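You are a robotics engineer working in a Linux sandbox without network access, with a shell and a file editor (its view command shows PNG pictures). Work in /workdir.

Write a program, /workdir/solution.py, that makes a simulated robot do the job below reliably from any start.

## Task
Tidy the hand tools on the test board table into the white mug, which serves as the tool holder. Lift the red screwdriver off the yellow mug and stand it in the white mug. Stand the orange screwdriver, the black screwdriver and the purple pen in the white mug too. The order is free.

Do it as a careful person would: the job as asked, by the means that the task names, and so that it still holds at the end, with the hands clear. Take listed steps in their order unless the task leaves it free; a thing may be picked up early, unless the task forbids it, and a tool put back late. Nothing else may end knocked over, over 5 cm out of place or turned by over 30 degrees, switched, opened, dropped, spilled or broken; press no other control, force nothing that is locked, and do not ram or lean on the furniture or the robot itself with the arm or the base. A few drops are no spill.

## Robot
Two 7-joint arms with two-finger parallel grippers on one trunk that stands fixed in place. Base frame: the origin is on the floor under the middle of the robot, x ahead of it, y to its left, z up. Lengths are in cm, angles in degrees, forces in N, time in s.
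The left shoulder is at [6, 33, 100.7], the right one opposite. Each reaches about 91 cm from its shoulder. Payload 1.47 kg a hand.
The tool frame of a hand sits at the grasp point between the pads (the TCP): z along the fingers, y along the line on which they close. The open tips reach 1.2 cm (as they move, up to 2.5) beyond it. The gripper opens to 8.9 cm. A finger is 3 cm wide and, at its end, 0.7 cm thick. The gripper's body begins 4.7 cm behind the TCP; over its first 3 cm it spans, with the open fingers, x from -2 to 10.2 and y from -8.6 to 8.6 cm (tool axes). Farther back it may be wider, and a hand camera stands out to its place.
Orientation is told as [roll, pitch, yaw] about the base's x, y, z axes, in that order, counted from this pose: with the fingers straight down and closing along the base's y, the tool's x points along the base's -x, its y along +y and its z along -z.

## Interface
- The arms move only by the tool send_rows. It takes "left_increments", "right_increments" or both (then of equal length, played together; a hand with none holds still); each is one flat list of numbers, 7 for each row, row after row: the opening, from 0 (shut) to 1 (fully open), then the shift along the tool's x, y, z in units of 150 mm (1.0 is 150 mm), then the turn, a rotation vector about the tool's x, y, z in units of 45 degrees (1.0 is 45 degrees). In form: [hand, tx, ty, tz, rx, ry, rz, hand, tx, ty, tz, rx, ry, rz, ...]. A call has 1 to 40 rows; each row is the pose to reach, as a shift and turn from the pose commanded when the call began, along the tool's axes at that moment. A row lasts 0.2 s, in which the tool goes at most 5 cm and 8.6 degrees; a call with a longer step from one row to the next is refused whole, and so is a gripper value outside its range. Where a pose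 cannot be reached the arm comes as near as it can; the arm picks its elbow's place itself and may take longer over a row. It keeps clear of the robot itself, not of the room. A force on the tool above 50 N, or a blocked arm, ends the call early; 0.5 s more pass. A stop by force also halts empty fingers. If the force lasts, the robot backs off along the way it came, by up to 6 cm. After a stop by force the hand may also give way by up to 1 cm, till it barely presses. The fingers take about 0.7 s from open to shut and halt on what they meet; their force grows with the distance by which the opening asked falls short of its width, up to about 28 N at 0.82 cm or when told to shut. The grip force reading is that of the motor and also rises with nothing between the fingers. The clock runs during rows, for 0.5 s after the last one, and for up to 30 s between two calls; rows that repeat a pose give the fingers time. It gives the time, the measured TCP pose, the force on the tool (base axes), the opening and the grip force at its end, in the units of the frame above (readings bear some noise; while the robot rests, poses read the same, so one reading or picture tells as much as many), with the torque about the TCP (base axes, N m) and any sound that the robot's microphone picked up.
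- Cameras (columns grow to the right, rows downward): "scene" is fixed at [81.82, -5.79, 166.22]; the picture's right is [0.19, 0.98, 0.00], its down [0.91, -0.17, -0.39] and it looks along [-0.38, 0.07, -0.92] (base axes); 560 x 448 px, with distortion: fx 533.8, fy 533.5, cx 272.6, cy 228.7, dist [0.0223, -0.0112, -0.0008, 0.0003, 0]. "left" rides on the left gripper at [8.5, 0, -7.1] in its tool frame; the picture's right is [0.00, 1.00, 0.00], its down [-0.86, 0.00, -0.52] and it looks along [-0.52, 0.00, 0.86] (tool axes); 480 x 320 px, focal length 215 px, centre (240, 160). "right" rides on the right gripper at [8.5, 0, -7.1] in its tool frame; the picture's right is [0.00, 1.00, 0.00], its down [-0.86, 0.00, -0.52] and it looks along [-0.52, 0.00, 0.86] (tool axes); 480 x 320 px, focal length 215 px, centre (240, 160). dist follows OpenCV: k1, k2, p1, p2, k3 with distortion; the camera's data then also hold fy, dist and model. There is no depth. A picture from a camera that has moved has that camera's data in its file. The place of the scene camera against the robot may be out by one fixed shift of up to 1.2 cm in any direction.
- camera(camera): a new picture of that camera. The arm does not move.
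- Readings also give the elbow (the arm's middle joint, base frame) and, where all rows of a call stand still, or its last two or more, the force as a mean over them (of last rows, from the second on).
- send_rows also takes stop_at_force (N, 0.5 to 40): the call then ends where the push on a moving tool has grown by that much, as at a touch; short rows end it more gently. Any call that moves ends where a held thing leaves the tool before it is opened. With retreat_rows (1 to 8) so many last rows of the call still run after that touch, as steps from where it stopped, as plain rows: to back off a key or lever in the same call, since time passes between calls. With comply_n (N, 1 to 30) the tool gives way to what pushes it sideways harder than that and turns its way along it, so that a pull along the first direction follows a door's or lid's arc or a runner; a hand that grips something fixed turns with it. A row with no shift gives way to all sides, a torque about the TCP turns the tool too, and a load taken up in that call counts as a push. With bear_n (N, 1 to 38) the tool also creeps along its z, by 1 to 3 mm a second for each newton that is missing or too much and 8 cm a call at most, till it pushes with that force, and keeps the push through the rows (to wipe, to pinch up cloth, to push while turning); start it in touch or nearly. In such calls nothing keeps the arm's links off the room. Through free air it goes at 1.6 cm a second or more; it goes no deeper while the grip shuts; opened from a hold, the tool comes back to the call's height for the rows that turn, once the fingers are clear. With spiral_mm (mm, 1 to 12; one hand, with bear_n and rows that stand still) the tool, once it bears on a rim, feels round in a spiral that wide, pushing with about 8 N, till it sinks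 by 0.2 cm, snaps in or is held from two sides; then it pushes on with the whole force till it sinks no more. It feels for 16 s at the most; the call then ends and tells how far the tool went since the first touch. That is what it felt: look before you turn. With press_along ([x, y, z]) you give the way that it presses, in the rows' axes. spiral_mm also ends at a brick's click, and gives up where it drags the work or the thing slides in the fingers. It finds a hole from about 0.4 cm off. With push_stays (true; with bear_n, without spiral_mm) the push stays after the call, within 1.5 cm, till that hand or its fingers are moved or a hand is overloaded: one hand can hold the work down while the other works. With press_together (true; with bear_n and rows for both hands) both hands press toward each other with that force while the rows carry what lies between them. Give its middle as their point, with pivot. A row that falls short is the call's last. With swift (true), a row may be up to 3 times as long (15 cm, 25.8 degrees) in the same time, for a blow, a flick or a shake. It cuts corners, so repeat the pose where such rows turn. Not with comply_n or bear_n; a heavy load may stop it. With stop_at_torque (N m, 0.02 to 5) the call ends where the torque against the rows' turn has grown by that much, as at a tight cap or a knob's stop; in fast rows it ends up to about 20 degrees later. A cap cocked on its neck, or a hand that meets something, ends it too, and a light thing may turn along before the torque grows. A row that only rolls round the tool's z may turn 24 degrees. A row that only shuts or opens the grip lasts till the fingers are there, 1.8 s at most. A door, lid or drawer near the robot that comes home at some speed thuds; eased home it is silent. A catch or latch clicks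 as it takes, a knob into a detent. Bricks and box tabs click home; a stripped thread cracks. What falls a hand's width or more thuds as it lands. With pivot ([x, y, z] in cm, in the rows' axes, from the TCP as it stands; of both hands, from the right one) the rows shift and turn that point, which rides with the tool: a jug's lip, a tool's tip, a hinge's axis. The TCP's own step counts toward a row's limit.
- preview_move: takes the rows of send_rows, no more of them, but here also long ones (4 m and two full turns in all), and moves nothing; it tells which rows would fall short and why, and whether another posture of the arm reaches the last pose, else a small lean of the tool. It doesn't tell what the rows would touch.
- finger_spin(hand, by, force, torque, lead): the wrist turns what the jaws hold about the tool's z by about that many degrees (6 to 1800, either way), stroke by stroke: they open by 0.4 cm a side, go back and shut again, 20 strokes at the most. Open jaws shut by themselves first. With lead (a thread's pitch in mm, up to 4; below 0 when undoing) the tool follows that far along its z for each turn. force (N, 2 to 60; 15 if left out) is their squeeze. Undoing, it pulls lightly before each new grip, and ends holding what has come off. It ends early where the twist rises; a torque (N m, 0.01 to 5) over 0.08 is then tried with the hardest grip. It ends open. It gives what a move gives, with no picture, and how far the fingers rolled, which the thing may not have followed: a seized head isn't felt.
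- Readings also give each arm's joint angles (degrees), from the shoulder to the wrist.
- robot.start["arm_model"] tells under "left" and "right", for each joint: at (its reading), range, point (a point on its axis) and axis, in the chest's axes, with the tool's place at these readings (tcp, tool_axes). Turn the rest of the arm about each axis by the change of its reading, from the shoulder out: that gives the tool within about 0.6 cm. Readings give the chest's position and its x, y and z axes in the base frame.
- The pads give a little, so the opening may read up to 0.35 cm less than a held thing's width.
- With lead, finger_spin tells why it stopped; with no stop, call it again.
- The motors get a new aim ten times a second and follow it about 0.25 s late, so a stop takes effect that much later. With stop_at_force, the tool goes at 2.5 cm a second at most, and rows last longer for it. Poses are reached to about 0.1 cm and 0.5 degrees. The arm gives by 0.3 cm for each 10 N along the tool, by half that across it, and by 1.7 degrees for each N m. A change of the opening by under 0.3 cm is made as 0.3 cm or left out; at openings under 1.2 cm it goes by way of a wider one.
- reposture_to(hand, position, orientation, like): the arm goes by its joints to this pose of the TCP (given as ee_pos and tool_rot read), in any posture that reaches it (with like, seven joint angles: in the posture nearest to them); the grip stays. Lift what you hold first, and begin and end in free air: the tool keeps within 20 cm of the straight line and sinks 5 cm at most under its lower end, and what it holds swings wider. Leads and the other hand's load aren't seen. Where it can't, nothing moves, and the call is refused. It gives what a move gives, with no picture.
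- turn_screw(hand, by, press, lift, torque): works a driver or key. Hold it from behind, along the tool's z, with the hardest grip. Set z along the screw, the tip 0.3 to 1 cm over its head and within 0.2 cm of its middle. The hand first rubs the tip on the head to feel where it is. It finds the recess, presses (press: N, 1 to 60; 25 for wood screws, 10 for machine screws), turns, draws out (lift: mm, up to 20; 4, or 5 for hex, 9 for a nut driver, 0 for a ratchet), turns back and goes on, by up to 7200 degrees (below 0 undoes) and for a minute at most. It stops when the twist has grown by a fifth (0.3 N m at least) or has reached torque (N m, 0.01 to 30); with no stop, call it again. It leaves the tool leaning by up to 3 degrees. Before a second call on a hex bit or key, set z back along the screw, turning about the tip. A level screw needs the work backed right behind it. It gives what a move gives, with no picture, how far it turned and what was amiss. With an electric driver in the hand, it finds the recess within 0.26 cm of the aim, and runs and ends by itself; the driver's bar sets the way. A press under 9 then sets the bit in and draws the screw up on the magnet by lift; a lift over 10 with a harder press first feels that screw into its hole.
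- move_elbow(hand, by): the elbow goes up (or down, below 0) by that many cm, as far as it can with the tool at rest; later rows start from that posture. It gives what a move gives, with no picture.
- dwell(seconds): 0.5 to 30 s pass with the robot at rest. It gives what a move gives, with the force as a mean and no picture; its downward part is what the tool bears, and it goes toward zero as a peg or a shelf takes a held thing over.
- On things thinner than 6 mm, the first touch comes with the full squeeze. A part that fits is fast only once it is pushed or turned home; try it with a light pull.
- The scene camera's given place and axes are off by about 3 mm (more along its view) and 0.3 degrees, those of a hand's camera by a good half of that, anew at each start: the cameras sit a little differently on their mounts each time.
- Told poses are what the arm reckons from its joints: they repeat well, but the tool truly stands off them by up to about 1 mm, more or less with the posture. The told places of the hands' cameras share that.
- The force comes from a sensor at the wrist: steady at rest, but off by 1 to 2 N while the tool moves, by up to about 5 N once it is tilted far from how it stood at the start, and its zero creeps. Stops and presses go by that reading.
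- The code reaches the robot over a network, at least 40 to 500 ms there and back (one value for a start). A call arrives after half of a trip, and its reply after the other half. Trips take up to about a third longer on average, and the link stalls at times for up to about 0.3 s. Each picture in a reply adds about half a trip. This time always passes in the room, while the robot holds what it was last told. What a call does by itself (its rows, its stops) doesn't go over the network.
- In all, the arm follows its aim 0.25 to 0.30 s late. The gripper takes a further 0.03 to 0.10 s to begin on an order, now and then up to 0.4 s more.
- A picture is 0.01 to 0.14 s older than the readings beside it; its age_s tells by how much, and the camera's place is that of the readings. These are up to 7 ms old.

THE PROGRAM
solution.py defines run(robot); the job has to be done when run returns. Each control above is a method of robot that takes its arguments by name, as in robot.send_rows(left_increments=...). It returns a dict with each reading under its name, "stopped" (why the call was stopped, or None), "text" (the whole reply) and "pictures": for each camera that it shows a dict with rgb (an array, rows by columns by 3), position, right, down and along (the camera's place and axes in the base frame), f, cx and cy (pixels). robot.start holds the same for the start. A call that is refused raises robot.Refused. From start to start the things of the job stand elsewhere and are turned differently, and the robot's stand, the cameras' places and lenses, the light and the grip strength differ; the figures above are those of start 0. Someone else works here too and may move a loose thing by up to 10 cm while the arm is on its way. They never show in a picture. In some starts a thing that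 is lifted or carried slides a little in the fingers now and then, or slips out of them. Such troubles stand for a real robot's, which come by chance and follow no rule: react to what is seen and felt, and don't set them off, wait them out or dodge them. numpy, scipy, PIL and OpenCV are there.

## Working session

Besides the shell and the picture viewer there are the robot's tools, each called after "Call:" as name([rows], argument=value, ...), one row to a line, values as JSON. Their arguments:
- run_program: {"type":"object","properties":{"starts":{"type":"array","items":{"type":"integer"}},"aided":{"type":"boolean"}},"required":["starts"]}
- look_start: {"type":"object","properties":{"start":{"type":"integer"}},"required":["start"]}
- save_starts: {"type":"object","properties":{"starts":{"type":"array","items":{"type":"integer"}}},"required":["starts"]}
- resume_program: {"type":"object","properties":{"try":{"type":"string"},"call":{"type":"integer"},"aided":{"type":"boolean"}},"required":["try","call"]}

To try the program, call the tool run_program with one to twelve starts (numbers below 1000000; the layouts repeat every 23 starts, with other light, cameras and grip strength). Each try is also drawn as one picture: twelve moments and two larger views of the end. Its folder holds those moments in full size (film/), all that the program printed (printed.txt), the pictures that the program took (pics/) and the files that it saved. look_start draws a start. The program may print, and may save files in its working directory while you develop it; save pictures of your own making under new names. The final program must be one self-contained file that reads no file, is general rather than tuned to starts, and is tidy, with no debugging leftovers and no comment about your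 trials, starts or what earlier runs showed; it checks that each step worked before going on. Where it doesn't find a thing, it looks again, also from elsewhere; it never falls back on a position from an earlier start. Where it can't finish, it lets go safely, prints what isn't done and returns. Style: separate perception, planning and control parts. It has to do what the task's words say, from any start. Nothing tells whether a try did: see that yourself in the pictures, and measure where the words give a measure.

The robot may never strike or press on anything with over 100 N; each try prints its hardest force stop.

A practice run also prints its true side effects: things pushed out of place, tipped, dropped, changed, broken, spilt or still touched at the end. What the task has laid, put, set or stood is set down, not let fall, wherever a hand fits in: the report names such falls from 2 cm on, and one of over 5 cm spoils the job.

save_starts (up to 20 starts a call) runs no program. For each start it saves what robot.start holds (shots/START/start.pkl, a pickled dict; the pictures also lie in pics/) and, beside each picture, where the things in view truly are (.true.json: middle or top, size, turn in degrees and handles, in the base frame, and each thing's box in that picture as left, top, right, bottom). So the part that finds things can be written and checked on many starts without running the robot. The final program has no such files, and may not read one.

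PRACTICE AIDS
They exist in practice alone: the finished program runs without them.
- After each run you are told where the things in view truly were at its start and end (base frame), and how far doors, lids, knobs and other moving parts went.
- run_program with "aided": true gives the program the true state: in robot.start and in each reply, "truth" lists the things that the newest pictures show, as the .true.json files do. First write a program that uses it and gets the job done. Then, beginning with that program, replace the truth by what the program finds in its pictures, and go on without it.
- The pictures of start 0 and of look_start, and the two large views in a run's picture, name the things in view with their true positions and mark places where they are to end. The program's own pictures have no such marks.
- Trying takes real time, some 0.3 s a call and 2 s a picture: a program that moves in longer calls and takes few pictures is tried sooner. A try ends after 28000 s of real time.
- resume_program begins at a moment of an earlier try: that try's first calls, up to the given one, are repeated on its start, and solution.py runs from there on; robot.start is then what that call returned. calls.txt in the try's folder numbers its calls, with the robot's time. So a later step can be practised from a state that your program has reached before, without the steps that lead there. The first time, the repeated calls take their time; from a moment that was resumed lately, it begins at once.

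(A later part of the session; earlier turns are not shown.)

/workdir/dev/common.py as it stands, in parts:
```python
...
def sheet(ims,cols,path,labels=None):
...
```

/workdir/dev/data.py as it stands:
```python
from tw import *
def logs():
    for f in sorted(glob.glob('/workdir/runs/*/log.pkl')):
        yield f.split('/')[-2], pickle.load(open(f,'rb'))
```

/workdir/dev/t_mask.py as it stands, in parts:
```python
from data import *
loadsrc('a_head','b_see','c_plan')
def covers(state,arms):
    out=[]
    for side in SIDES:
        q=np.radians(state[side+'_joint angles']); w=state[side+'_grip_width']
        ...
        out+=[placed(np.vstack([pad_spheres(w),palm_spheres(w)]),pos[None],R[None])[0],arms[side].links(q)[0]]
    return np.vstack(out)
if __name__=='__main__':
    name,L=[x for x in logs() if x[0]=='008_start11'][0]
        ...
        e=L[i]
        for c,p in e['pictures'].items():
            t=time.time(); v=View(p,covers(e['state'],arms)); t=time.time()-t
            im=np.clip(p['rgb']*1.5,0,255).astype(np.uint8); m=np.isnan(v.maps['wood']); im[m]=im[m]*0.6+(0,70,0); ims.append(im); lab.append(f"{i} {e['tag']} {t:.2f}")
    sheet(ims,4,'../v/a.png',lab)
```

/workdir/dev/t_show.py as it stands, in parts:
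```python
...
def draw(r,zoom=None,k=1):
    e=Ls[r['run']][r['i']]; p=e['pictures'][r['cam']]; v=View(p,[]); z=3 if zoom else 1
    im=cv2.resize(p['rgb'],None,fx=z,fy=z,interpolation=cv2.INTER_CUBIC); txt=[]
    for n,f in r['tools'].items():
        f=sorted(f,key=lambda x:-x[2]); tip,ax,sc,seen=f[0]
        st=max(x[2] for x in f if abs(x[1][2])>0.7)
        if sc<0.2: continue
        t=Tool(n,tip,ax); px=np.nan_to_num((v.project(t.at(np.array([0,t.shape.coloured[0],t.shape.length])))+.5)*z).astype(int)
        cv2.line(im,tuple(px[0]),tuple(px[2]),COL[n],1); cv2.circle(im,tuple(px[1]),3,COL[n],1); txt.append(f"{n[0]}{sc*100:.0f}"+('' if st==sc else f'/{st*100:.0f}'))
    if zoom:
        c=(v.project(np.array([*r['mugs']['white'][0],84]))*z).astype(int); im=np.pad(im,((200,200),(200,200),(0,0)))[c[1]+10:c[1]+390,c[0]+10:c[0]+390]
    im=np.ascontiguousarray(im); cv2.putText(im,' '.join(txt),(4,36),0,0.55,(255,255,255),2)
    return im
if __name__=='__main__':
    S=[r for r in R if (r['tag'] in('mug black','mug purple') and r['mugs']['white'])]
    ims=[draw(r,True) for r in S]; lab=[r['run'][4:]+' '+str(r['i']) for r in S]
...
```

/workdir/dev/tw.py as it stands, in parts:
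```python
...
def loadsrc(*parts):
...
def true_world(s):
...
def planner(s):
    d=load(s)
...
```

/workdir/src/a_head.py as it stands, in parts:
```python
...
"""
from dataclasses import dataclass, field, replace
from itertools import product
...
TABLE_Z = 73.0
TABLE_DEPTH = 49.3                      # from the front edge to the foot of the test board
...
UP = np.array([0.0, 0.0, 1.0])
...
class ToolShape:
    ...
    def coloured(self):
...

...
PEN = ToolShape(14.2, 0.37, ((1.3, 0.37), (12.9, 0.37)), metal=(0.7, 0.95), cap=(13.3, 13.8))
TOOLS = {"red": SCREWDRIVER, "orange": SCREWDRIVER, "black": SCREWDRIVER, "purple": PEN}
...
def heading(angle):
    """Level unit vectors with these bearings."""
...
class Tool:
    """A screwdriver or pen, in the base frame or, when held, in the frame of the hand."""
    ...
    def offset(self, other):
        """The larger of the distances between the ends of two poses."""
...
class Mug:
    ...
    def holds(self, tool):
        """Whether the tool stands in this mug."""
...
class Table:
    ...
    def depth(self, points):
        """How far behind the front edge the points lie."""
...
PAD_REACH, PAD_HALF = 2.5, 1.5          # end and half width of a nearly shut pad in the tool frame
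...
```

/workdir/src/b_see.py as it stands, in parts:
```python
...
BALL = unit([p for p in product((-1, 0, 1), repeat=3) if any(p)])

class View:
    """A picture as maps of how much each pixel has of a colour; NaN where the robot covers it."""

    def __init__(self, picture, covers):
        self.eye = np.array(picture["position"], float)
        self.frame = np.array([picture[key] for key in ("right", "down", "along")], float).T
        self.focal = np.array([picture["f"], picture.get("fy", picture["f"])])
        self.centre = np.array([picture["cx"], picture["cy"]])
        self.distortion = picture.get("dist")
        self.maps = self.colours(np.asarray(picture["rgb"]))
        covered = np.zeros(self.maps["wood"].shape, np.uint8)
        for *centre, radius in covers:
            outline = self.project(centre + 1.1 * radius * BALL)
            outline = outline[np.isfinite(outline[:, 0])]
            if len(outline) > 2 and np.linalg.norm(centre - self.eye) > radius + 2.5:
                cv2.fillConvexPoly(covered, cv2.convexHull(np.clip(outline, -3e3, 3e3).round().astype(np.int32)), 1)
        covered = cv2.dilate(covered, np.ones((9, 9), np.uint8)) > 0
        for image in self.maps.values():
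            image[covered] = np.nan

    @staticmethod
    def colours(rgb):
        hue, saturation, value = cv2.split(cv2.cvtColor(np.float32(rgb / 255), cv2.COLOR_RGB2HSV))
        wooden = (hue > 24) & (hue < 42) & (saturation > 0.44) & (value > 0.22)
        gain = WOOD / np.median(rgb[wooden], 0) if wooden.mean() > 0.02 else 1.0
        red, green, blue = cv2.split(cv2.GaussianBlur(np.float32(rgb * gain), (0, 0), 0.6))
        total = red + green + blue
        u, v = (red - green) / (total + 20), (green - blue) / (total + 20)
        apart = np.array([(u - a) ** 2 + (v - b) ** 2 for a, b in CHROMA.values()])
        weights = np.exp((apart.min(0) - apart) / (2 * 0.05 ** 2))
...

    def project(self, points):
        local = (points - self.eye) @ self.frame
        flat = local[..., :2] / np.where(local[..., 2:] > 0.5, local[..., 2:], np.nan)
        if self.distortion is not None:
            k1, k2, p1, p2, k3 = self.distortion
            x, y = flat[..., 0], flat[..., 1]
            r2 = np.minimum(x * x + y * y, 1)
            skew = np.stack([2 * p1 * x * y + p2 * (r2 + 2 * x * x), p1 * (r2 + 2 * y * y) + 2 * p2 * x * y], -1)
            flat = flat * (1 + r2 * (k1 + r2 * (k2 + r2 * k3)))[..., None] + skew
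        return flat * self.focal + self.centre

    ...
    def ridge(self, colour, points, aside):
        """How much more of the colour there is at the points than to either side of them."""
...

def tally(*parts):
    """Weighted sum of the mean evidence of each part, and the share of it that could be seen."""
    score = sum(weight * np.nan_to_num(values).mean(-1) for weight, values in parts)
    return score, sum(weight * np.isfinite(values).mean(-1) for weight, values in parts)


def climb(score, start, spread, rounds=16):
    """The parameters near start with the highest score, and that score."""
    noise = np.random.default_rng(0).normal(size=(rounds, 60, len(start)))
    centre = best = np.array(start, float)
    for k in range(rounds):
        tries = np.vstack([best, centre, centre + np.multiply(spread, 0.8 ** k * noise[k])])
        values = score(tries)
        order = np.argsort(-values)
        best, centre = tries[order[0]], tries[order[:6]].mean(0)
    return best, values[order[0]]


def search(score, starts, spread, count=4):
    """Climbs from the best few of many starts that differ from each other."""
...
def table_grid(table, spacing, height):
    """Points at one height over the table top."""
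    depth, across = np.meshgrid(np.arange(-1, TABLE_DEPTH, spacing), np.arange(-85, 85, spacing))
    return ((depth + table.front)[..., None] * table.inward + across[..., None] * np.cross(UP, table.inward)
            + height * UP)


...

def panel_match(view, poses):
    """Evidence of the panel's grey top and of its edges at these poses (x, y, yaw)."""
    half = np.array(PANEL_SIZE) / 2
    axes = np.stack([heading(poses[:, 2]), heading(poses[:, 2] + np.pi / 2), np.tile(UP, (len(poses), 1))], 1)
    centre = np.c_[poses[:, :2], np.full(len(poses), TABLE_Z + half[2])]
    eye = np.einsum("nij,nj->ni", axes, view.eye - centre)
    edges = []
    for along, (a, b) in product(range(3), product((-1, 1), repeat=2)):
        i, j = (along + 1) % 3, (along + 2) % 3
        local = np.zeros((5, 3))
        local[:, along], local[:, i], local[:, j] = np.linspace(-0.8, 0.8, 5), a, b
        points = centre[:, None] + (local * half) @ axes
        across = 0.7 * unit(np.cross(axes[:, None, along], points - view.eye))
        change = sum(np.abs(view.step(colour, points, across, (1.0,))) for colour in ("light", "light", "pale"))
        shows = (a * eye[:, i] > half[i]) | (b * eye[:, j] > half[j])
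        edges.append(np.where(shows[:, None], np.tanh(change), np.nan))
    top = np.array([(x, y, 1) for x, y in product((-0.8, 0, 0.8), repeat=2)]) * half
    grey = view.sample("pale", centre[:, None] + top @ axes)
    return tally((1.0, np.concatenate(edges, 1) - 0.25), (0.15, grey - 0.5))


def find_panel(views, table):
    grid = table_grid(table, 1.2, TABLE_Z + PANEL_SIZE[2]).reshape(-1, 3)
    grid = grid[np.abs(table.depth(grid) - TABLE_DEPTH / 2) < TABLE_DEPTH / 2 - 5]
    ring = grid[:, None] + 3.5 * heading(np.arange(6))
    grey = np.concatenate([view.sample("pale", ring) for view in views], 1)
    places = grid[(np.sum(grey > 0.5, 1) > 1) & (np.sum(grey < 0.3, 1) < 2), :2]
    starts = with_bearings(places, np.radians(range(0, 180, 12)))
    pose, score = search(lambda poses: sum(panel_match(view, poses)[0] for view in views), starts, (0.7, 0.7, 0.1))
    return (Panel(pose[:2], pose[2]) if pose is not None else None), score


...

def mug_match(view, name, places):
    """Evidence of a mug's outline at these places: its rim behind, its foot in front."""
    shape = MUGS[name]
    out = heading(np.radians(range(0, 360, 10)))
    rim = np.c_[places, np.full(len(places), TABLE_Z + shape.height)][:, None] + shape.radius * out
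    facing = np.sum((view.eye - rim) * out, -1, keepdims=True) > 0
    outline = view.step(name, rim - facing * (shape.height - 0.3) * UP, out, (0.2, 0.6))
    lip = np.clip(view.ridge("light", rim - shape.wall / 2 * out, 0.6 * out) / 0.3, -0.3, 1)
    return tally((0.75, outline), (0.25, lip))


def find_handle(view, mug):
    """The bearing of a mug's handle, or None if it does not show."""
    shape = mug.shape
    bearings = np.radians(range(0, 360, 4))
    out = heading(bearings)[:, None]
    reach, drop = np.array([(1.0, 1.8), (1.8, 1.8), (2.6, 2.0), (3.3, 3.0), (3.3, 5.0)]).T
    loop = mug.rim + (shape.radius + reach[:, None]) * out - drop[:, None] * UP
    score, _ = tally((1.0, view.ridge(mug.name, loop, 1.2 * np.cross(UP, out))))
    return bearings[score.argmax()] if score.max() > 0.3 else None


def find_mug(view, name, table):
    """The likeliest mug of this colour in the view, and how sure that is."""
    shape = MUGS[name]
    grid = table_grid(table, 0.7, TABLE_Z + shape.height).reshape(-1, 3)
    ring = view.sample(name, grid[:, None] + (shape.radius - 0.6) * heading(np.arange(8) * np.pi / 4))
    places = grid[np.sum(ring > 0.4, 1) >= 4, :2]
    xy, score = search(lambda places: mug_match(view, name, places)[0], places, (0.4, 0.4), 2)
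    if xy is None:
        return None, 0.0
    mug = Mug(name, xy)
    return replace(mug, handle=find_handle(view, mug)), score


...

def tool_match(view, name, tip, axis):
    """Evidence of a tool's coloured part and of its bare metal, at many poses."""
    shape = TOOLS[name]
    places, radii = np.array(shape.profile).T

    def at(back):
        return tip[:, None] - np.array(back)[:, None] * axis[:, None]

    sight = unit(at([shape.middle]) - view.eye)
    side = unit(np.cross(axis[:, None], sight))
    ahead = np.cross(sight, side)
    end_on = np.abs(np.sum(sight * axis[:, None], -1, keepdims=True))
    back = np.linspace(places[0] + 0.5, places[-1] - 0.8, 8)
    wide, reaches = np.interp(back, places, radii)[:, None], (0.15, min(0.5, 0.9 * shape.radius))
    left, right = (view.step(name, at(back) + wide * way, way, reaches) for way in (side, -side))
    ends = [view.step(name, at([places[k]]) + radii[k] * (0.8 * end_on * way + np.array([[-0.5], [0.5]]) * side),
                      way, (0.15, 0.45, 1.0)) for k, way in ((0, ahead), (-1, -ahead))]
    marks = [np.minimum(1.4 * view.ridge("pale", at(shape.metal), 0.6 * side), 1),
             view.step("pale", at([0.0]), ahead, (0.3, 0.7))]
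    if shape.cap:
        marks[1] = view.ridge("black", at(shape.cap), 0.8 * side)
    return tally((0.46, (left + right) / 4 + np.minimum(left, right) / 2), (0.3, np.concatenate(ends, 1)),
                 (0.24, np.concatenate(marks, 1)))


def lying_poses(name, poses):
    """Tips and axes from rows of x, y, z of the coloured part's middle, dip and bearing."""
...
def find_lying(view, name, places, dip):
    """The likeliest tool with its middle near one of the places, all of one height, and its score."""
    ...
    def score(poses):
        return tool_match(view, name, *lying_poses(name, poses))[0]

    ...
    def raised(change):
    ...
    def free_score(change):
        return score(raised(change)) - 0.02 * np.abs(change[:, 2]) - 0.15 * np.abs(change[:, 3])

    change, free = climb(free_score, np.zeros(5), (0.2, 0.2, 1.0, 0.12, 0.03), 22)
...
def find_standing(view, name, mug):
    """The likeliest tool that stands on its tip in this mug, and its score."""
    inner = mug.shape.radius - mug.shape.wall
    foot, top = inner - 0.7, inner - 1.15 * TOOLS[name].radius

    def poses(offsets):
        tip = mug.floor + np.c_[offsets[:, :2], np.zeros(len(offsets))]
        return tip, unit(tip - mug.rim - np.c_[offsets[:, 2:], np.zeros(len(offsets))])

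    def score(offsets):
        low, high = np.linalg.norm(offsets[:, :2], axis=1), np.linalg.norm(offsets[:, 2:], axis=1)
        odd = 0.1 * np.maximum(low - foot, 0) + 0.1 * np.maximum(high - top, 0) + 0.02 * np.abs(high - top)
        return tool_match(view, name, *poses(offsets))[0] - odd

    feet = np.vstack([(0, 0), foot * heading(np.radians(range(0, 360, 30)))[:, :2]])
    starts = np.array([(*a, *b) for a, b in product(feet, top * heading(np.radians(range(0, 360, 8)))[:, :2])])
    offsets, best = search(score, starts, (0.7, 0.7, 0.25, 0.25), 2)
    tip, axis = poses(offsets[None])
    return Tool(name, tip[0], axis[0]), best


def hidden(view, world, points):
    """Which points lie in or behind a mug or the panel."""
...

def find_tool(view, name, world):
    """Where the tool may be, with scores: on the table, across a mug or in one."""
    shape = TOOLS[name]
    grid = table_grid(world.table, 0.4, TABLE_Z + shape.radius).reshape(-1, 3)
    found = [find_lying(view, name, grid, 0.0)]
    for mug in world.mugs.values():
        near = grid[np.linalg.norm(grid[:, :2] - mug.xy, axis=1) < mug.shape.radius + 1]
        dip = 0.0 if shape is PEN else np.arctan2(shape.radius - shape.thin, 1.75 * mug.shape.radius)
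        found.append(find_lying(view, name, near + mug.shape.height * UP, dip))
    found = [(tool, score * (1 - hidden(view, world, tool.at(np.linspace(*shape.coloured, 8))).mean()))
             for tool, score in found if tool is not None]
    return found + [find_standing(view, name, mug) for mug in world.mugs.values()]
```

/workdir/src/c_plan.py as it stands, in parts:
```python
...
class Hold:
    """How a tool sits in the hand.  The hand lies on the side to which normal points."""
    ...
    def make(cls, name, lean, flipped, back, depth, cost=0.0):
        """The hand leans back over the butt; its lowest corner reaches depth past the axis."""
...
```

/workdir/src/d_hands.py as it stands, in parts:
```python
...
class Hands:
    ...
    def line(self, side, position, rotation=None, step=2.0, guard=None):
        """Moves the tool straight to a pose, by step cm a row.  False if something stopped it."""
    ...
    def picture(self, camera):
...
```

View /workdir/v/a.png

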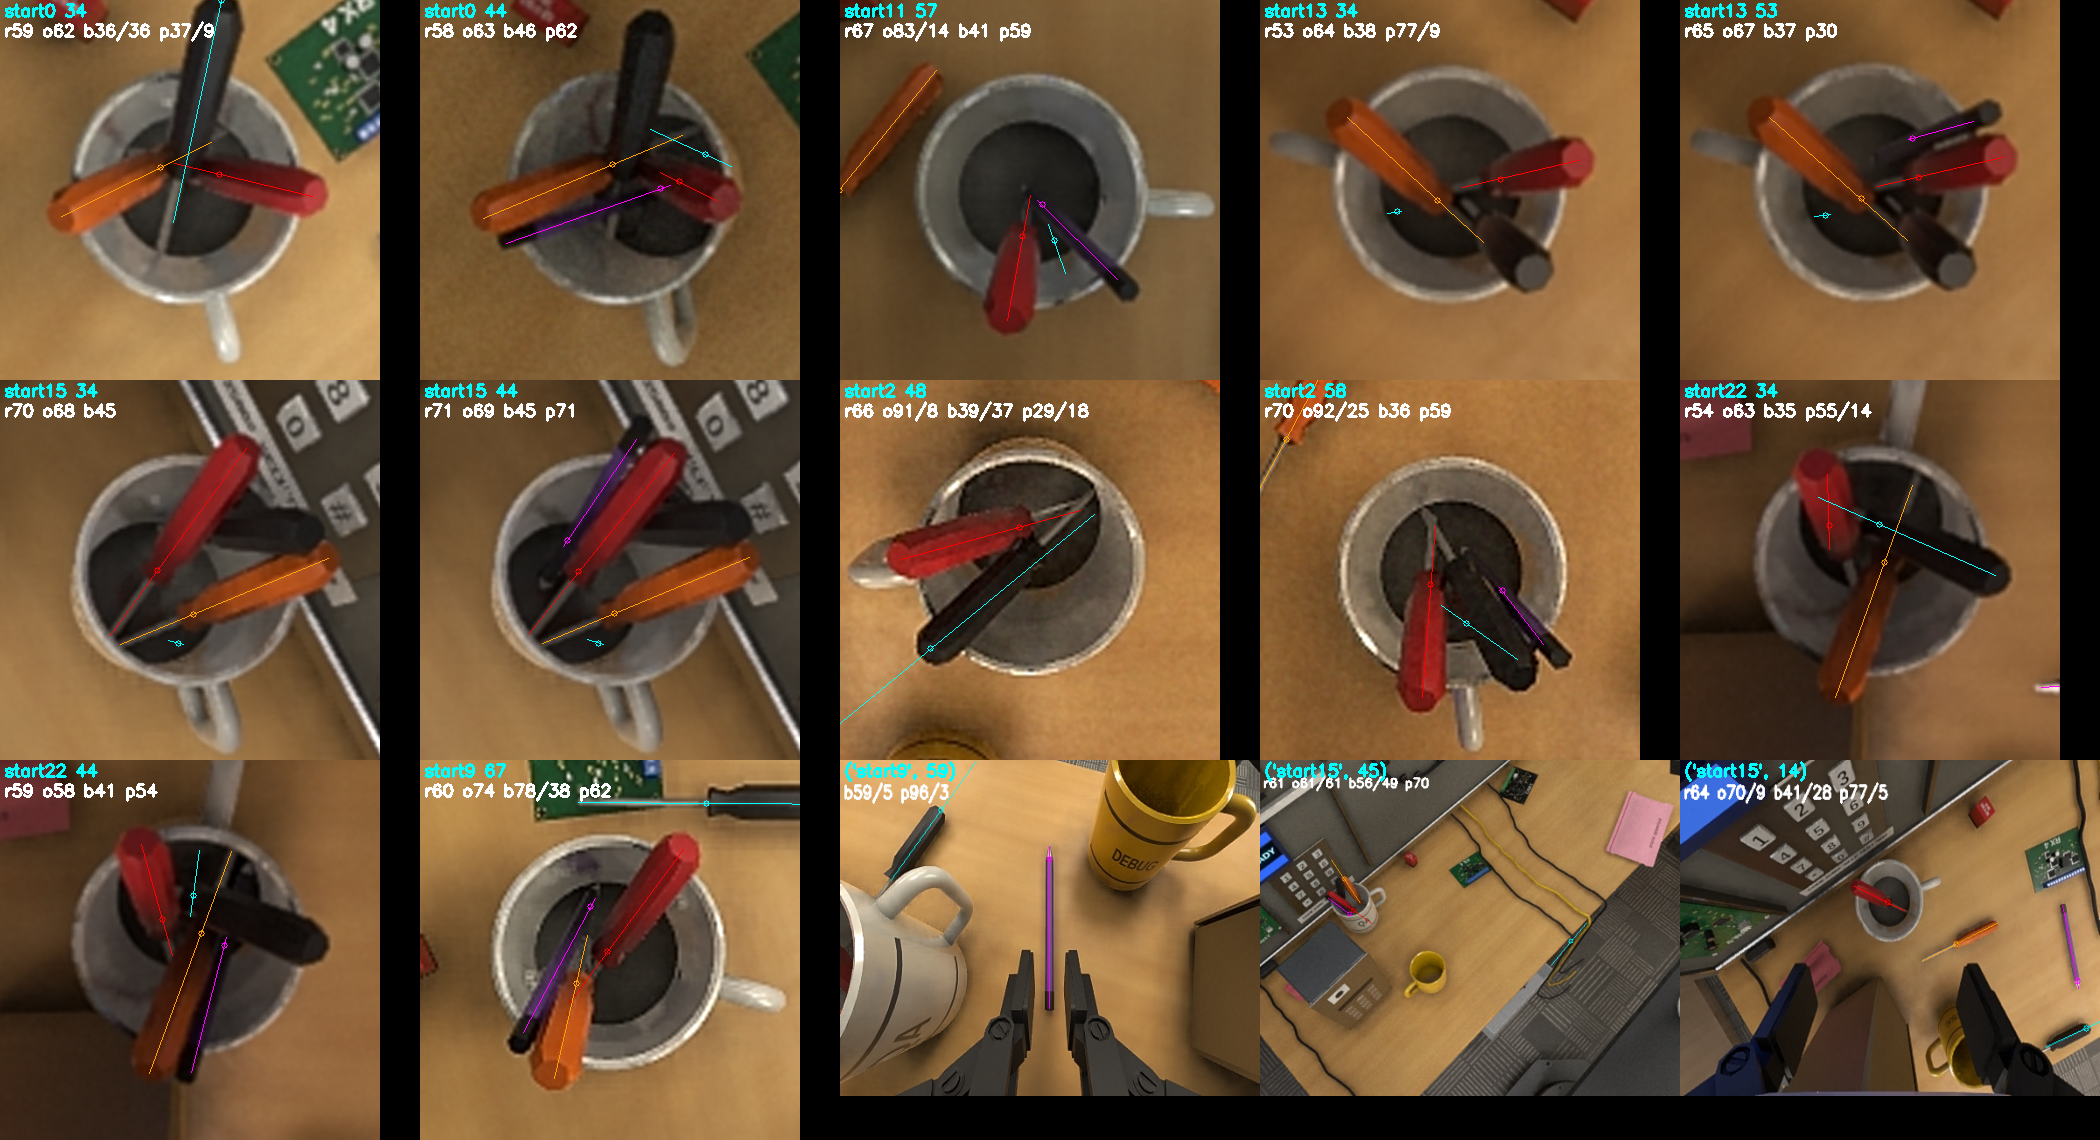

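```bash
cd /workdir; python - <<'E'
b=open('src/b_see.py').read()
b=b[:b.index("class View:")]+'''class View:
    """A picture as maps of how much each pixel has of a colour; NaN where the robot covers it."""

    def __init__(self, picture, covers):
        self.eye = np.array(picture["position"], float)
        self.frame = np.array([picture[key] for key in ("right", "down", "along")], float).T
        self.focal = np.array([picture["f"], picture.get("fy", picture["f"])])
        self.centre = np.array([picture["cx"], picture["cy"]])
        self.distortion = picture.get("dist")
        self.maps = self.colours(np.asarray(picture["rgb"]))
        self.blank([ball[:3] + 1.1 * ball[3] * BALL for ball in covers
                    if np.linalg.norm(ball[:3] - self.eye) > ball[3] + 2.5], 4)

'''+b[b.index("    @staticmethod\n    def colours"):]
b=b.replace('''    def project(self, points):''','''    def blank(self, bodies, margin):
        """Gives up the pixels that show these convex bodies, and a margin round them."""
        covered = np.zeros(self.maps["wood"].shape, np.uint8)
        for outline in map(self.project, bodies):
            outline = np.clip(outline[np.isfinite(outline[:, 0])], -3e3, 3e3).round().astype(np.int32)
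            if len(outline) > 2:
                cv2.fillConvexPoly(covered, cv2.convexHull(outline), 1)
        covered = cv2.dilate(covered, np.ones((2 * margin + 1,) * 2, np.uint8)) > 0
        self.maps = {name: np.where(covered, np.nan, image) for name, image in self.maps.items()}

    def project(self, points):''')
old=b[b.index("def tally(*parts):"):b.index("def climb(")]
b=b.replace(old,'''def tally(unseen, *parts):
    """The weighted sum of each part's mean evidence, with a set value for what cannot be seen."""
    return sum(weight * np.nan_to_num(values, nan=unseen).mean(-1) for weight, values in parts)


''')
b=b.replace("return tally((1.0, np.concatenate(edges, 1) - 0.25), (0.15, grey - 0.5))","return tally(0.0, (1.0, np.concatenate(edges, 1) - 0.25), (0.15, grey - 0.5))")
b=b.replace("panel_match(view, poses)[0]","panel_match(view, poses)").replace("mug_match(view, name, places)[0]","mug_match(view, name, places)")
b=b.replace("return tally((0.75, outline), (0.25, lip))","return tally(0.1, (0.75, outline), (0.25, lip))")
b=b.replace("score, _ = tally((1.0, view.ridge(mug.name","score = tally(0.0, (1.0, view.ridge(mug.name")
b=b.replace('''    return tally((0.46, (left + right) / 4 + np.minimum(left, right) / 2), (0.3, np.concatenate(ends, 1)),
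                 (0.24, np.concatenate(marks, 1)))''','''    return tally(0.25, (0.46, (left + right) / 4 + np.minimum(left, right) / 2), (0.3, np.concatenate(ends, 1)),
                 (0.24, np.concatenate(marks, 1)))''')
b=b.replace("*lying_poses(name, poses))[0]","*lying_poses(name, poses))").replace("*poses(offsets))[0] - odd","*poses(offsets)) - odd")
b=b.replace('''        return score(raised(change)) - 0.02 * np.abs(change[:, 2]) - 0.15 * np.abs(change[:, 3])
''','''        poses = raised(change)
        sunk = np.maximum(TABLE_Z + 0.2 - lying_poses(name, poses)[0][:, 2], 0) + np.maximum(
            TABLE_Z + shape.radius - poses[:, 2] - (shape.length - 1 - shape.middle) * np.minimum(poses[:, 3], 0), 0)
        return score(poses) - 0.02 * np.abs(change[:, 2]) - 0.15 * np.abs(change[:, 3]) - sunk
''')
b=b.replace('''    foot, top = inner - 0.7, inner - 1.15 * TOOLS[name].radius
''','''    foot, top = inner - 0.7, inner - 1.15 * TOOLS[name].radius
    if name == "black":                 # the mug's floor is as dark as this handle
        view = copy(view)
        view.blank([mug.floor + (inner - 0.3) * heading(np.radians(range(0, 360, 20)))], 1)
''')
b=b.replace("np.arange(-1, TABLE_DEPTH, spacing)","np.arange(0.5, TABLE_DEPTH, spacing)")
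old=b[b.index("def find_tool(view"):]
new='''def tool_candidates(view, name, world):
    """Where the tool may be, with scores: on the table, across a mug or in one."""
    shape = TOOLS[name]
    grid = table_grid(world.table, 0.4, TABLE_Z + shape.radius).reshape(-1, 3)
    lying = [find_lying(view, name, grid, 0.0)]
    for mug in world.mugs.values():
        near = grid[np.linalg.norm(grid[:, :2] - mug.xy, axis=1) < mug.shape.radius + 1]
        dip = 0.0 if shape is PEN else np.arctan2(shape.radius - shape.thin, 1.75 * mug.shape.radius)
        tool, score = find_lying(view, name, near + mug.shape.height * UP, dip)
        lying.append((tool, score - 0.12 * (mug.name == "white")))
    for tool, score in lying:
        if tool is not None and world.table.depth(tool.at(shape.middle)) > 0:
            yield tool, score * (1 - hidden(view, world, tool.at(np.linspace(*shape.coloured, 8))).mean())
    for mug in world.mugs.values():
        tool, score = find_standing(view, name, mug)
        yield tool, score - 0.12 * (mug.name == "yellow")


def find_tool(view, name, world):
    """The tool's pose if the view shows it.  Less evidence will do where it was last known."""
    known, white = world.tools.get(name), world.mugs.get("white")

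    def belief(candidate):
        tool, score = candidate
        if known is None:
            return score + 0.12
        if white is not None and white.holds(known) and white.holds(tool):
            return score + 0.27
        return score + 0.2 * np.exp(-(tool.offset(known) / 3) ** 2)

    best = max(tool_candidates(view, name, world), key=belief, default=None)
    return best[0] if best is not None and belief(best) > 0.6 else None


def find_held(view, held, position, rotation):
    """The pose in the hand of a tool that may have slid or turned between the pads."""
    pivot = held.tip - (held.tip - (0, 0, PAD_REACH - 1)) @ held.axis * held.axis
    normal = np.cross((0, 1, 0), held.axis)

    def poses(change):
        axis = np.cos(change[:, 2:]) * held.axis + np.sin(change[:, 2:]) * normal
        return pivot + change[:, 1:2] * normal + ((held.tip - pivot) @ held.axis + change[:, :1]) * axis, axis

    def score(change):
        tip, axis = poses(change)
        return max(tool_match(view, held.name, (tip + (0, y, 0)) @ rotation.T + position, axis @ rotation.T)
                   for y in (0,)) - np.abs(change) @ (0.02, 0.1, 0.15)

    starts = np.array(list(product(np.arange(-4, 4.1, 0.3), (0,), np.radians(range(-45, 46, 3)))))
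    change, best = search(score, starts, (0.2, 0.15, 0.03), 2)
    tip, axis = poses(change[None])
    return Tool(held.name, tip[0], axis[0]), best, change, score(np.zeros((1, 3)))[0]
'''
b=b.replace(old,new)
open('src/b_see.py','w').write(b)
a=open('src/a_head.py').read()
a=a.replace("from dataclasses import","from copy import copy\nfrom dataclasses import")
open('src/a_head.py','w').write(a)
E
cd dev; cat > t_logs.py <<'E'
from t_mask import *
loadsrc('a_head','b_see','c_plan')
import warnings; warnings.simplefilter('error',RuntimeWarning)
from multiprocessing import Pool
np.set_printoptions(precision=2,suppress=True,linewidth=190)
COL=dict(red=(255,0,0),orange=(255,160,0),black=(0,255,255),purple=(255,0,255))
def one(a):
    name,L=a; s=int(name.split('start')[1]); w=true_world(s); arms=planner(s).arms; out=[]
    for i,e in enumerate(L):
        if e['tag'] not in('mug black','mug purple'): continue
        for c,p in e['pictures'].items():
            v=View(p,covers(e['state'],arms)); m,_=find_mug(v,'white',w.table); z=3; txt=[]
            im=cv2.resize(p['rgb'],None,fx=z,fy=z,interpolation=cv2.INTER_CUBIC)
            for n in TOOLS:
                t,sc=find_standing(v,n,m); txt.append(f"{n[0]}{sc*100:.0f}")
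                px=np.nan_to_num((v.project(t.at(np.array([0,t.shape.coloured[0],t.shape.length])))+.5)*z).astype(int)
                if sc>0.25: cv2.line(im,tuple(px[0]),tuple(px[2]),COL[n],1); cv2.circle(im,tuple(px[1]),3,COL[n],1)
            c=(v.project(m.rim)*z).astype(int); im=np.ascontiguousarray(np.pad(im,((200,200),(200,200),(0,0)))[c[1]+10:c[1]+390,c[0]+10:c[0]+390])
            cv2.putText(im,' '.join(txt),(4,36),0,0.55,(255,255,255),2); out.append(im)
    for i,e in enumerate(L):
        if e['tag'] in('mug','mug red','mug orange'):
            (c,p),=e['pictures'].items(); v=View(p,covers(e['state'],arms)); m,_=find_mug(v,'white',w.table)
            print(name,e['tag'],{n:round(float(find_standing(v,n,m)[1]),2) for n in TOOLS})
    return out
if __name__=='__main__':
    cv2.setNumThreads(1)
    with Pool(2) as P: R=sum(P.map(one,[x for x in logs() if x[0][:3] in('007','008')]),[])
    sheet(R,4,'../v/a.png')
E
python t_logs.py
```

```text
007_start0 mug {'red': 0.01, 'orange': 0.01, 'black': 0.29, 'purple': 0.04}
007_start0 mug red {'red': 0.56, 'orange': 0.1, 'black': 0.3, 'purple': 0.11}
007_start0 mug orange {'red': 0.52, 'orange': 0.7, 'black': 0.3, 'purple': 0.09}
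008_start15 mug {'red': 0.01, 'orange': 0.01, 'black': 0.27, 'purple': 0.05}
008_start15 mug red {'red': 0.65, 'orange': 0.09, 'black': 0.28, 'purple': 0.05}
008_start15 mug orange {'red': 0.72, 'orange': 0.68, 'black': 0.27, 'purple': 0.08}
008_start22 mug {'red': 0.05, 'orange': 0.05, 'black': 0.28, 'purple': 0.06}
008_start22 mug red {'red': 0.63, 'orange': 0.12, 'black': 0.28, 'purple': 0.11}
008_start22 mug orange {'red': 0.6, 'orange': 0.7, 'black': 0.27, 'purple': 0.12}
008_start11 mug {'red': 0.02, 'orange': 0.02, 'black': 0.26, 'purple': 0.05}
008_start11 mug red {'red': 0.58, 'orange': 0.07, 'black': 0.27, 'purple': 0.07}
008_start13 mug {'red': 0.01, 'orange': 0.01, 'black': 0.3, 'purple': 0.06}
008_start13 mug red {'red': 0.52, 'orange': 0.05, 'black': 0.31, 'purple': 0.08}
008_start13 mug orange {'red': 0.58, 'orange': 0.67, 'black': 0.31, 'purple': 0.08}
008_start2 mug {'red': 0.02, 'orange': 0.02, 'black': 0.28, 'purple': 0.05}
008_start2 mug red {'red': 0.5, 'orange': 0.13, 'black': 0.29, 'purple': 0.14}
008_start9 mug {'red': 0.01, 'orange': 0.01, 'black': 0.29, 'purple': 0.04}
008_start9 mug red {'red': 0.61, 'orange': 0.07, 'black': 0.33, 'purple': 0.1}
008_start9 mug orange {'red': 0.55, 'orange': 0.63, 'black': 0.33, 'purple': 0.09}
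```

View /workdir/v/a.png

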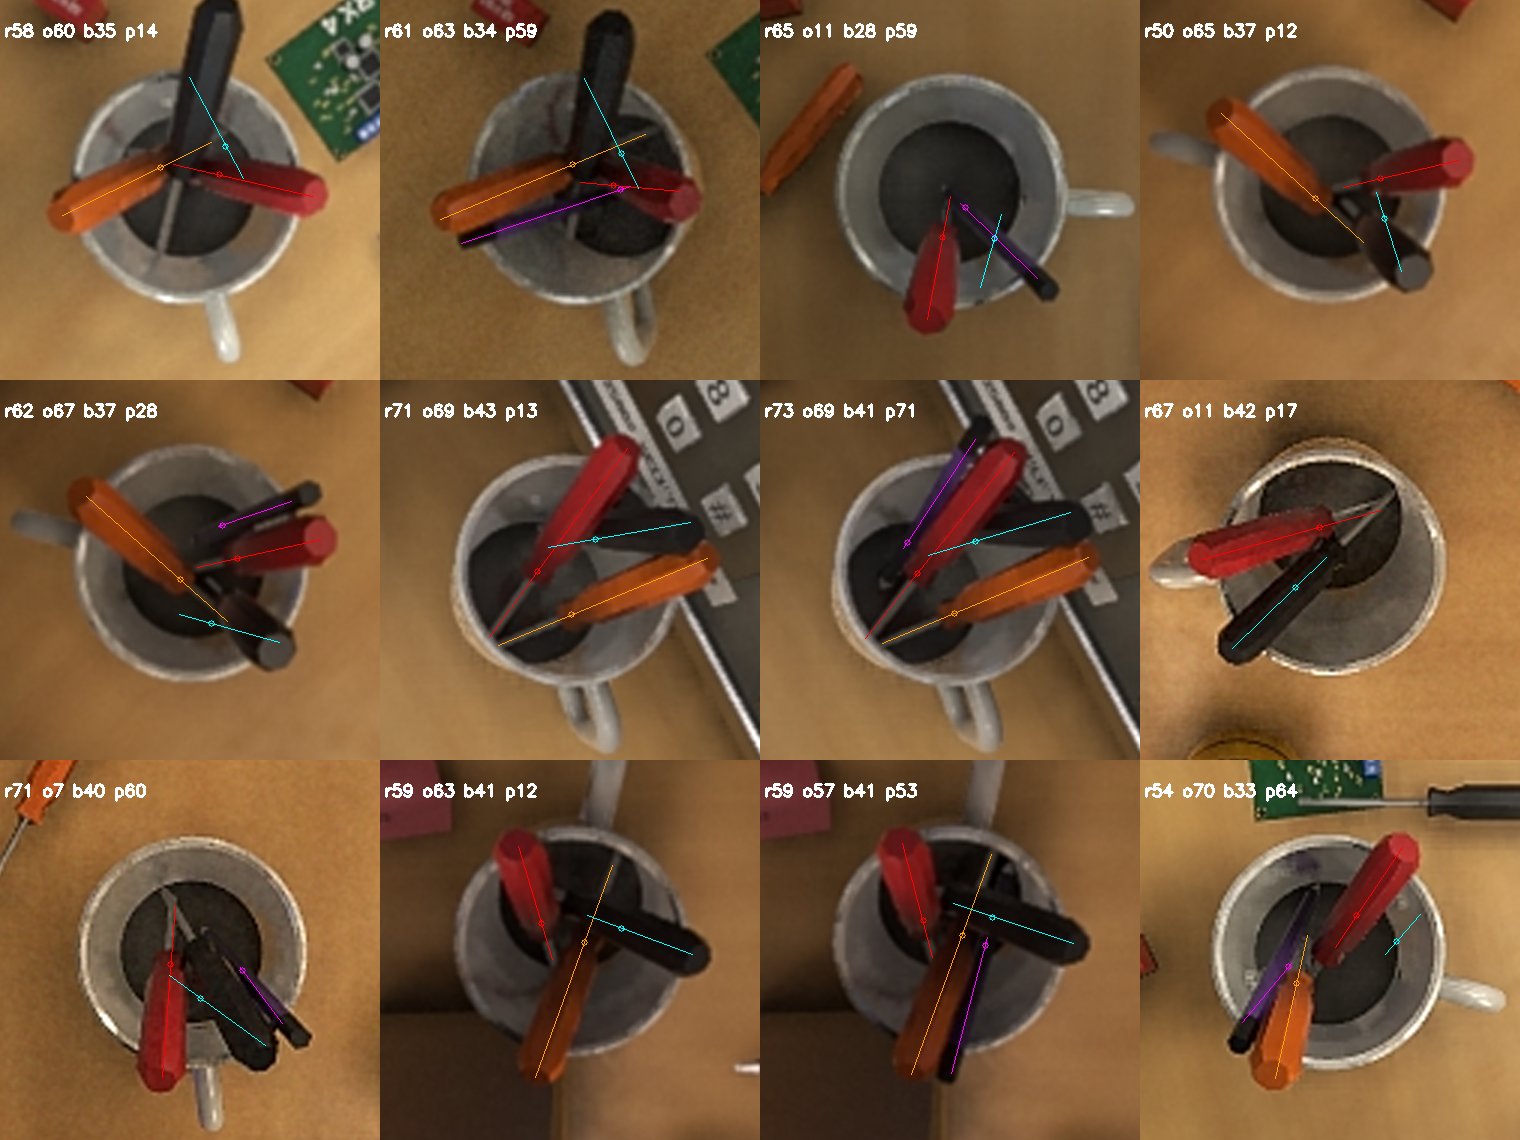

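```bash
cd /workdir; python - <<'E'
b=open('src/b_see.py').read()
b=b.replace("def tool_match(view, name, tip, axis):","def tool_match(view, name, tip, axis, unseen=0.25):").replace("return tally(0.25, (0.46,","return tally(unseen, (0.46,")
b=b.replace('''        view.blank([mug.floor + (inner - 0.3) * heading(np.radians(range(0, 360, 20)))], 1)
''','''        view.blank([mug.floor + (inner - 0.3) * heading(np.radians(range(0, 360, 20)))], 1)
        view.maps[name] = 1.6 * view.maps[name] * np.clip(-1.3 * view.maps["light"] - 0.3, 0, 1)
''')
b=b.replace("return tool_match(view, name, *poses(offsets)) - odd","return tool_match(view, name, *poses(offsets), unseen=0.1) - odd")
open('src/b_see.py','w').write(b)
E
cd dev; python t_logs.py | cut -c 1-100
cat > t_held.py <<'E'
from t_mask import *
import re
loadsrc('a_head','b_see','c_plan')
np.set_printoptions(precision=2,suppress=True,linewidth=190)
for name,L in logs():
    if name[:3] not in('007','008'): continue
    s=int(name.split('start')[1]); arms=planner(s).arms
    plans=re.findall(r'^(\w+) (left|right) (\w*) [\d.]+ beta (\S+)',open(f'/workdir/runs/{name}/printed.txt').read(),re.M); k=-1
    for i,e in enumerate(L):
        tag=e['tag'].split()[0]
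        if tag=='hover': k+=1
        if tag not in('lifted','above') or 'scene' in e['pictures']: continue
        n,side,rel,beta=plans[k]; beta=float(beta)
        if rel: continue
        st=e['state']; shape=TOOLS[n]
        h=Hold.make(n,np.radians(beta),False,shape.length-1.2-0.9*shape.radius,shape.radius+(0.2 if n=='red' else -0.1))
        pos=np.array(st[side+'_ee_pos']); R=Rotation.from_euler('xyz',st[side+'_tool_rot'],degrees=True).as_matrix()@np.diag([-1.,1,-1])
        v=View(e['pictures'][side],covers(st,arms)); t,best,ch,s0=find_held(v,h.tool,pos,R)
        print(name[4:],e['tag'],beta,st[side+'_grip_width'],f'{best:.2f} {s0:.2f}',ch*(1,1,57.3),'dtip',t.tip-h.tool.tip)
E
python t_held.py
```

```text
007_start0 mug {'red': 0.01, 'orange': 0.01, 'black': 0.1, 'purple': 0.04}
007_start0 mug red {'red': 0.56, 'orange': 0.1, 'black': 0.1, 'purple': 0.11}
007_start0 mug orange {'red': 0.52, 'orange': 0.7, 'black': 0.1, 'purple': 0.09}
008_start15 mug {'red': 0.01, 'orange': 0.01, 'black': 0.1, 'purple': 0.05}
008_start15 mug red {'red': 0.65, 'orange': 0.09, 'black': 0.1, 'purple': 0.05}
008_start15 mug orange {'red': 0.72, 'orange': 0.68, 'black': 0.1, 'purple': 0.08}
008_start22 mug {'red': 0.05, 'orange': 0.05, 'black': 0.1, 'purple': 0.06}
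008_start22 mug red {'red': 0.63, 'orange': 0.12, 'black': 0.1, 'purple': 0.11}
008_start22 mug orange {'red': 0.6, 'orange': 0.7, 'black': 0.1, 'purple': 0.12}
008_start11 mug {'red': 0.02, 'orange': 0.02, 'black': 0.1, 'purple': 0.05}
008_start11 mug red {'red': 0.58, 'orange': 0.07, 'black': 0.1, 'purple': 0.07}
008_start13 mug {'red': 0.01, 'orange': 0.01, 'black': 0.1, 'purple': 0.06}
008_start13 mug red {'red': 0.52, 'orange': 0.05, 'black': 0.1, 'purple': 0.08}
008_start13 mug orange {'red': 0.58, 'orange': 0.67, 'black': 0.11, 'purple': 0.08}
008_start2 mug {'red': 0.02, 'orange': 0.02, 'black': 0.1, 'purple': 0.05}
008_start2 mug red {'red': 0.5, 'orange': 0.13, 'black': 0.13, 'purple': 0.14}
008_start9 mug {'red': 0.01, 'orange': 0.01, 'black': 0.1, 'purple': 0.04}
008_start9 mug red {'red': 0.61, 'orange': 0.07, 'black': 0.1, 'purple': 0.1}
008_start9 mug orange {'red': 0.55, 'orange': 0.63, 'black': 0.12, 'purple': 0.09}
start0 lifted red 45.0 1.76 0.78 0.74 [ 0.16 -0.   -0.37] dtip [0.06 0.   0.17]
start0 above red 45.0 1.76 0.54 0.48 [  0.87   0.   -14.38] dtip [-2.05  0.    2.69]
start0 lifted orange 35.0 1.79 0.38 0.34 [  0.14   0.   -11.  ] dtip [-1.47  0.    1.93]
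start0 above orange 35.0 1.76 0.54 0.48 [-0.21  0.   -0.87] dtip [-0.28  0.    0.03]
start0 lifted black 45.0 1.79 0.58 0.54 [ 0.08 -0.08 -2.31] dtip [-0.37  0.    0.47]
start0 above black 45.0 1.79 0.64 0.55 [ 0.11  0.   -5.52] dtip [-0.83  0.    0.91]
start0 lifted purple 35.0 0.72 0.33 0.32 [-0.24  0.    0.57] dtip [-0.13  0.   -0.24]
start0 above purple 35.0 0.72 0.62 0.53 [ 0.6   0.   -7.51] dtip [-0.55  0.    1.64]
start11 lifted red 0.0 1.76 0.48 0.43 [-0.5  -0.    3.96] dtip [-0.53  0.   -0.86]
start11 above red 0.0 1.76 0.42 0.41 [-0.04 -0.    1.88] dtip [-0.04  0.   -0.42]
start11 lifted orange 45.0 0.0 0.12 0.07 [-2.95 -0.   -0.03] dtip [-2.09  0.   -2.08]
start11 lifted orange 45.0 0.0 0.12 0.07 [-3.   -0.    0.05] dtip [-2.12  0.   -2.13]
start11 lifted orange 45.0 0.0 0.12 0.07 [-2.95  0.    0.05] dtip [-2.08  0.   -2.09]
start11 lifted purple 35.0 0.72 0.31 0.31 [-0.16  0.    0.01] dtip [-0.13  0.   -0.09]
start11 above purple 35.0 0.72 0.20 0.14 [-1.31 -0.    1.58] dtip [-0.9  0.  -1. ]
start13 lifted red 35.0 1.79 0.57 0.57 [0.01 0.   0.41] dtip [ 0.06  0.   -0.07]
start13 above red 35.0 1.79 0.43 0.42 [ 0.13 -0.   -2.02] dtip [-0.16  0.    0.44]
start13 lifted orange 45.0 1.79 0.53 0.48 [ 0.21  0.   -1.89] dtip [-0.16  0.    0.44]
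start13 above orange 45.0 1.79 0.39 0.31 [-0.05 -0.   12.41] dtip [ 1.67  0.   -2.15]
start13 lifted black 45.0 1.79 0.69 0.68 [0.04 0.   0.46] dtip [ 0.1   0.   -0.04]
start13 above black 45.0 1.79 0.47 0.45 [ 0.02 -0.    0.89] dtip [ 0.15  0.   -0.12]
start13 lifted purple 45.0 0.83 0.34 0.32 [ 0.   -0.    1.73] dtip [ 0.26  0.   -0.27]
start13 above purple 45.0 0.83 0.30 0.26 [-0.    0.    2.19] dtip [ 0.33  0.   -0.34]
start15 lifted red 25.0 1.79 0.45 0.44 [-0.01 -0.    0.01] dtip [-0.01  0.   -0.01]
start15 above red 25.0 1.79 0.48 0.45 [-0.03 -0.   -1.53] dtip [-0.18  0.    0.3 ]
start15 lifted orange 25.0 1.79 0.75 0.69 [-0.   -0.   -6.32] dtip [-0.66  0.    1.24]
start15 above orange 25.0 1.79 0.55 0.51 [-0.22  0.    4.07] dtip [ 0.15  0.   -0.91]
start15 lifted black 35.0 1.79 0.69 0.67 [ 0.15 -0.   -2.49] dtip [-0.21  0.    0.53]
start15 above black 35.0 1.79 0.26 0.25 [0.11 0.   0.12] dtip [0.11 0.   0.04]
start15 lifted purple 25.0 0.85 0.73 0.60 [ 0.41 -0.   -4.54] dtip [-0.08  0.    1.04]
start15 above purple 25.0 0.85 0.39 0.24 [ 0.72 -0.   -8.75] dtip [-0.29  0.    1.99]
start2 lifted red 0.0 1.78 0.60 0.58 [-0.41 -0.    7.85] dtip [-0.53  0.   -1.72]
start2 above red 0.0 1.78 0.45 0.39 [-0.5  -0.02  2.65] dtip [-0.51  0.   -0.55]
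start2 lifted orange 35.0 0.0 0.09 0.07 [-3.43  0.   -0.  ] dtip [-2.81  0.   -1.97]
start2 lifted orange 45.0 0.0 0.10 0.08 [-3.71 -0.   -0.1 ] dtip [-2.64  0.   -2.61]
start2 lifted orange 45.0 0.0 0.10 0.08 [-3.26 -0.    0.03] dtip [-2.3   0.   -2.31]
start2 lifted black 12.0 1.78 0.68 0.56 [  0.23  -0.02 -25.67] dtip [-2.27  0.    5.43]
start2 above black 12.0 1.78 0.37 0.35 [  0.01  -0.04 -16.98] dtip [-1.35  0.    3.66]
start2 lifted purple 25.0 0.85 0.72 0.59 [ 0.42  0.   -5.12] dtip [-0.13  0.    1.16]
start2 above purple 25.0 0.7 0.59 0.44 [  0.69  -0.   -12.03] dtip [-0.74  0.    2.56]
start22 lifted red 12.0 1.79 0.63 0.49 [  0.23   0.   -26.68] dtip [-2.4   0.    5.58]
start22 above red 12.0 1.79 0.54 0.42 [  0.29  -0.   -20.87] dtip [-1.56  0.    4.52]
start22 lifted orange 35.0 1.79 0.69 0.67 [-0.06  0.   -0.68] dtip [-0.14  0.    0.09]
start22 above orange 35.0 1.79 0.46 0.45 [-0.13  0.    0.53] dtip [-0.04  0.   -0.17]
start22 lifted black 45.0 1.79 0.74 0.73 [-0.05 -0.02 -0.01] dtip [-0.05  0.   -0.01]
start22 above black 45.0 1.79 0.32 0.32 [ 0.18 -0.   -4.71] dtip [-0.65  0.    0.84]
start22 lifted purple 45.0 0.86 0.70 0.69 [ 0.59  0.   -3.84] dtip [-0.22  0.    1.  ]
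start22 above purple 45.0 0.86 0.56 0.52 [ 0.61  0.   -4.44] dtip [-0.3   0.    1.11]
start9 lifted red 35.0 1.81 0.73 0.70 [-0.13  0.    0.09] dtip [-0.1   0.   -0.09]
start9 above red 35.0 1.81 0.51 0.47 [-0.12  0.   -0.68] dtip [-0.18  0.    0.05]
start9 lifted orange 25.0 1.81 0.74 0.74 [0.02 0.   0.75] dtip [ 0.09  0.   -0.15]
start9 above orange 25.0 1.81 0.51 0.44 [0.03 0.   2.24] dtip [ 0.23  0.   -0.45]
start9 lifted black 45.0 0.0 0.38 0.22 [ -0.05   0.   -17.2 ] dtip [-3.07  0.    2.19]
start9 lifted black 45.0 0.0 0.36 0.21 [ -0.07  -0.   -18.06] dtip [-3.24  0.    2.27]
start9 lifted black 45.0 0.0 0.38 0.23 [ -0.06  -0.   -17.9 ] dtip [-3.21  0.    2.26]
start9 lifted purple 45.0 0.84 0.61 0.60 [ 0.56 -0.   -2.77] dtip [-0.06  0.    0.82]
start9 above purple 45.0 0.84 0.46 0.44 [ 0.7   0.   -5.07] dtip [-0.36  0.    1.27]
```

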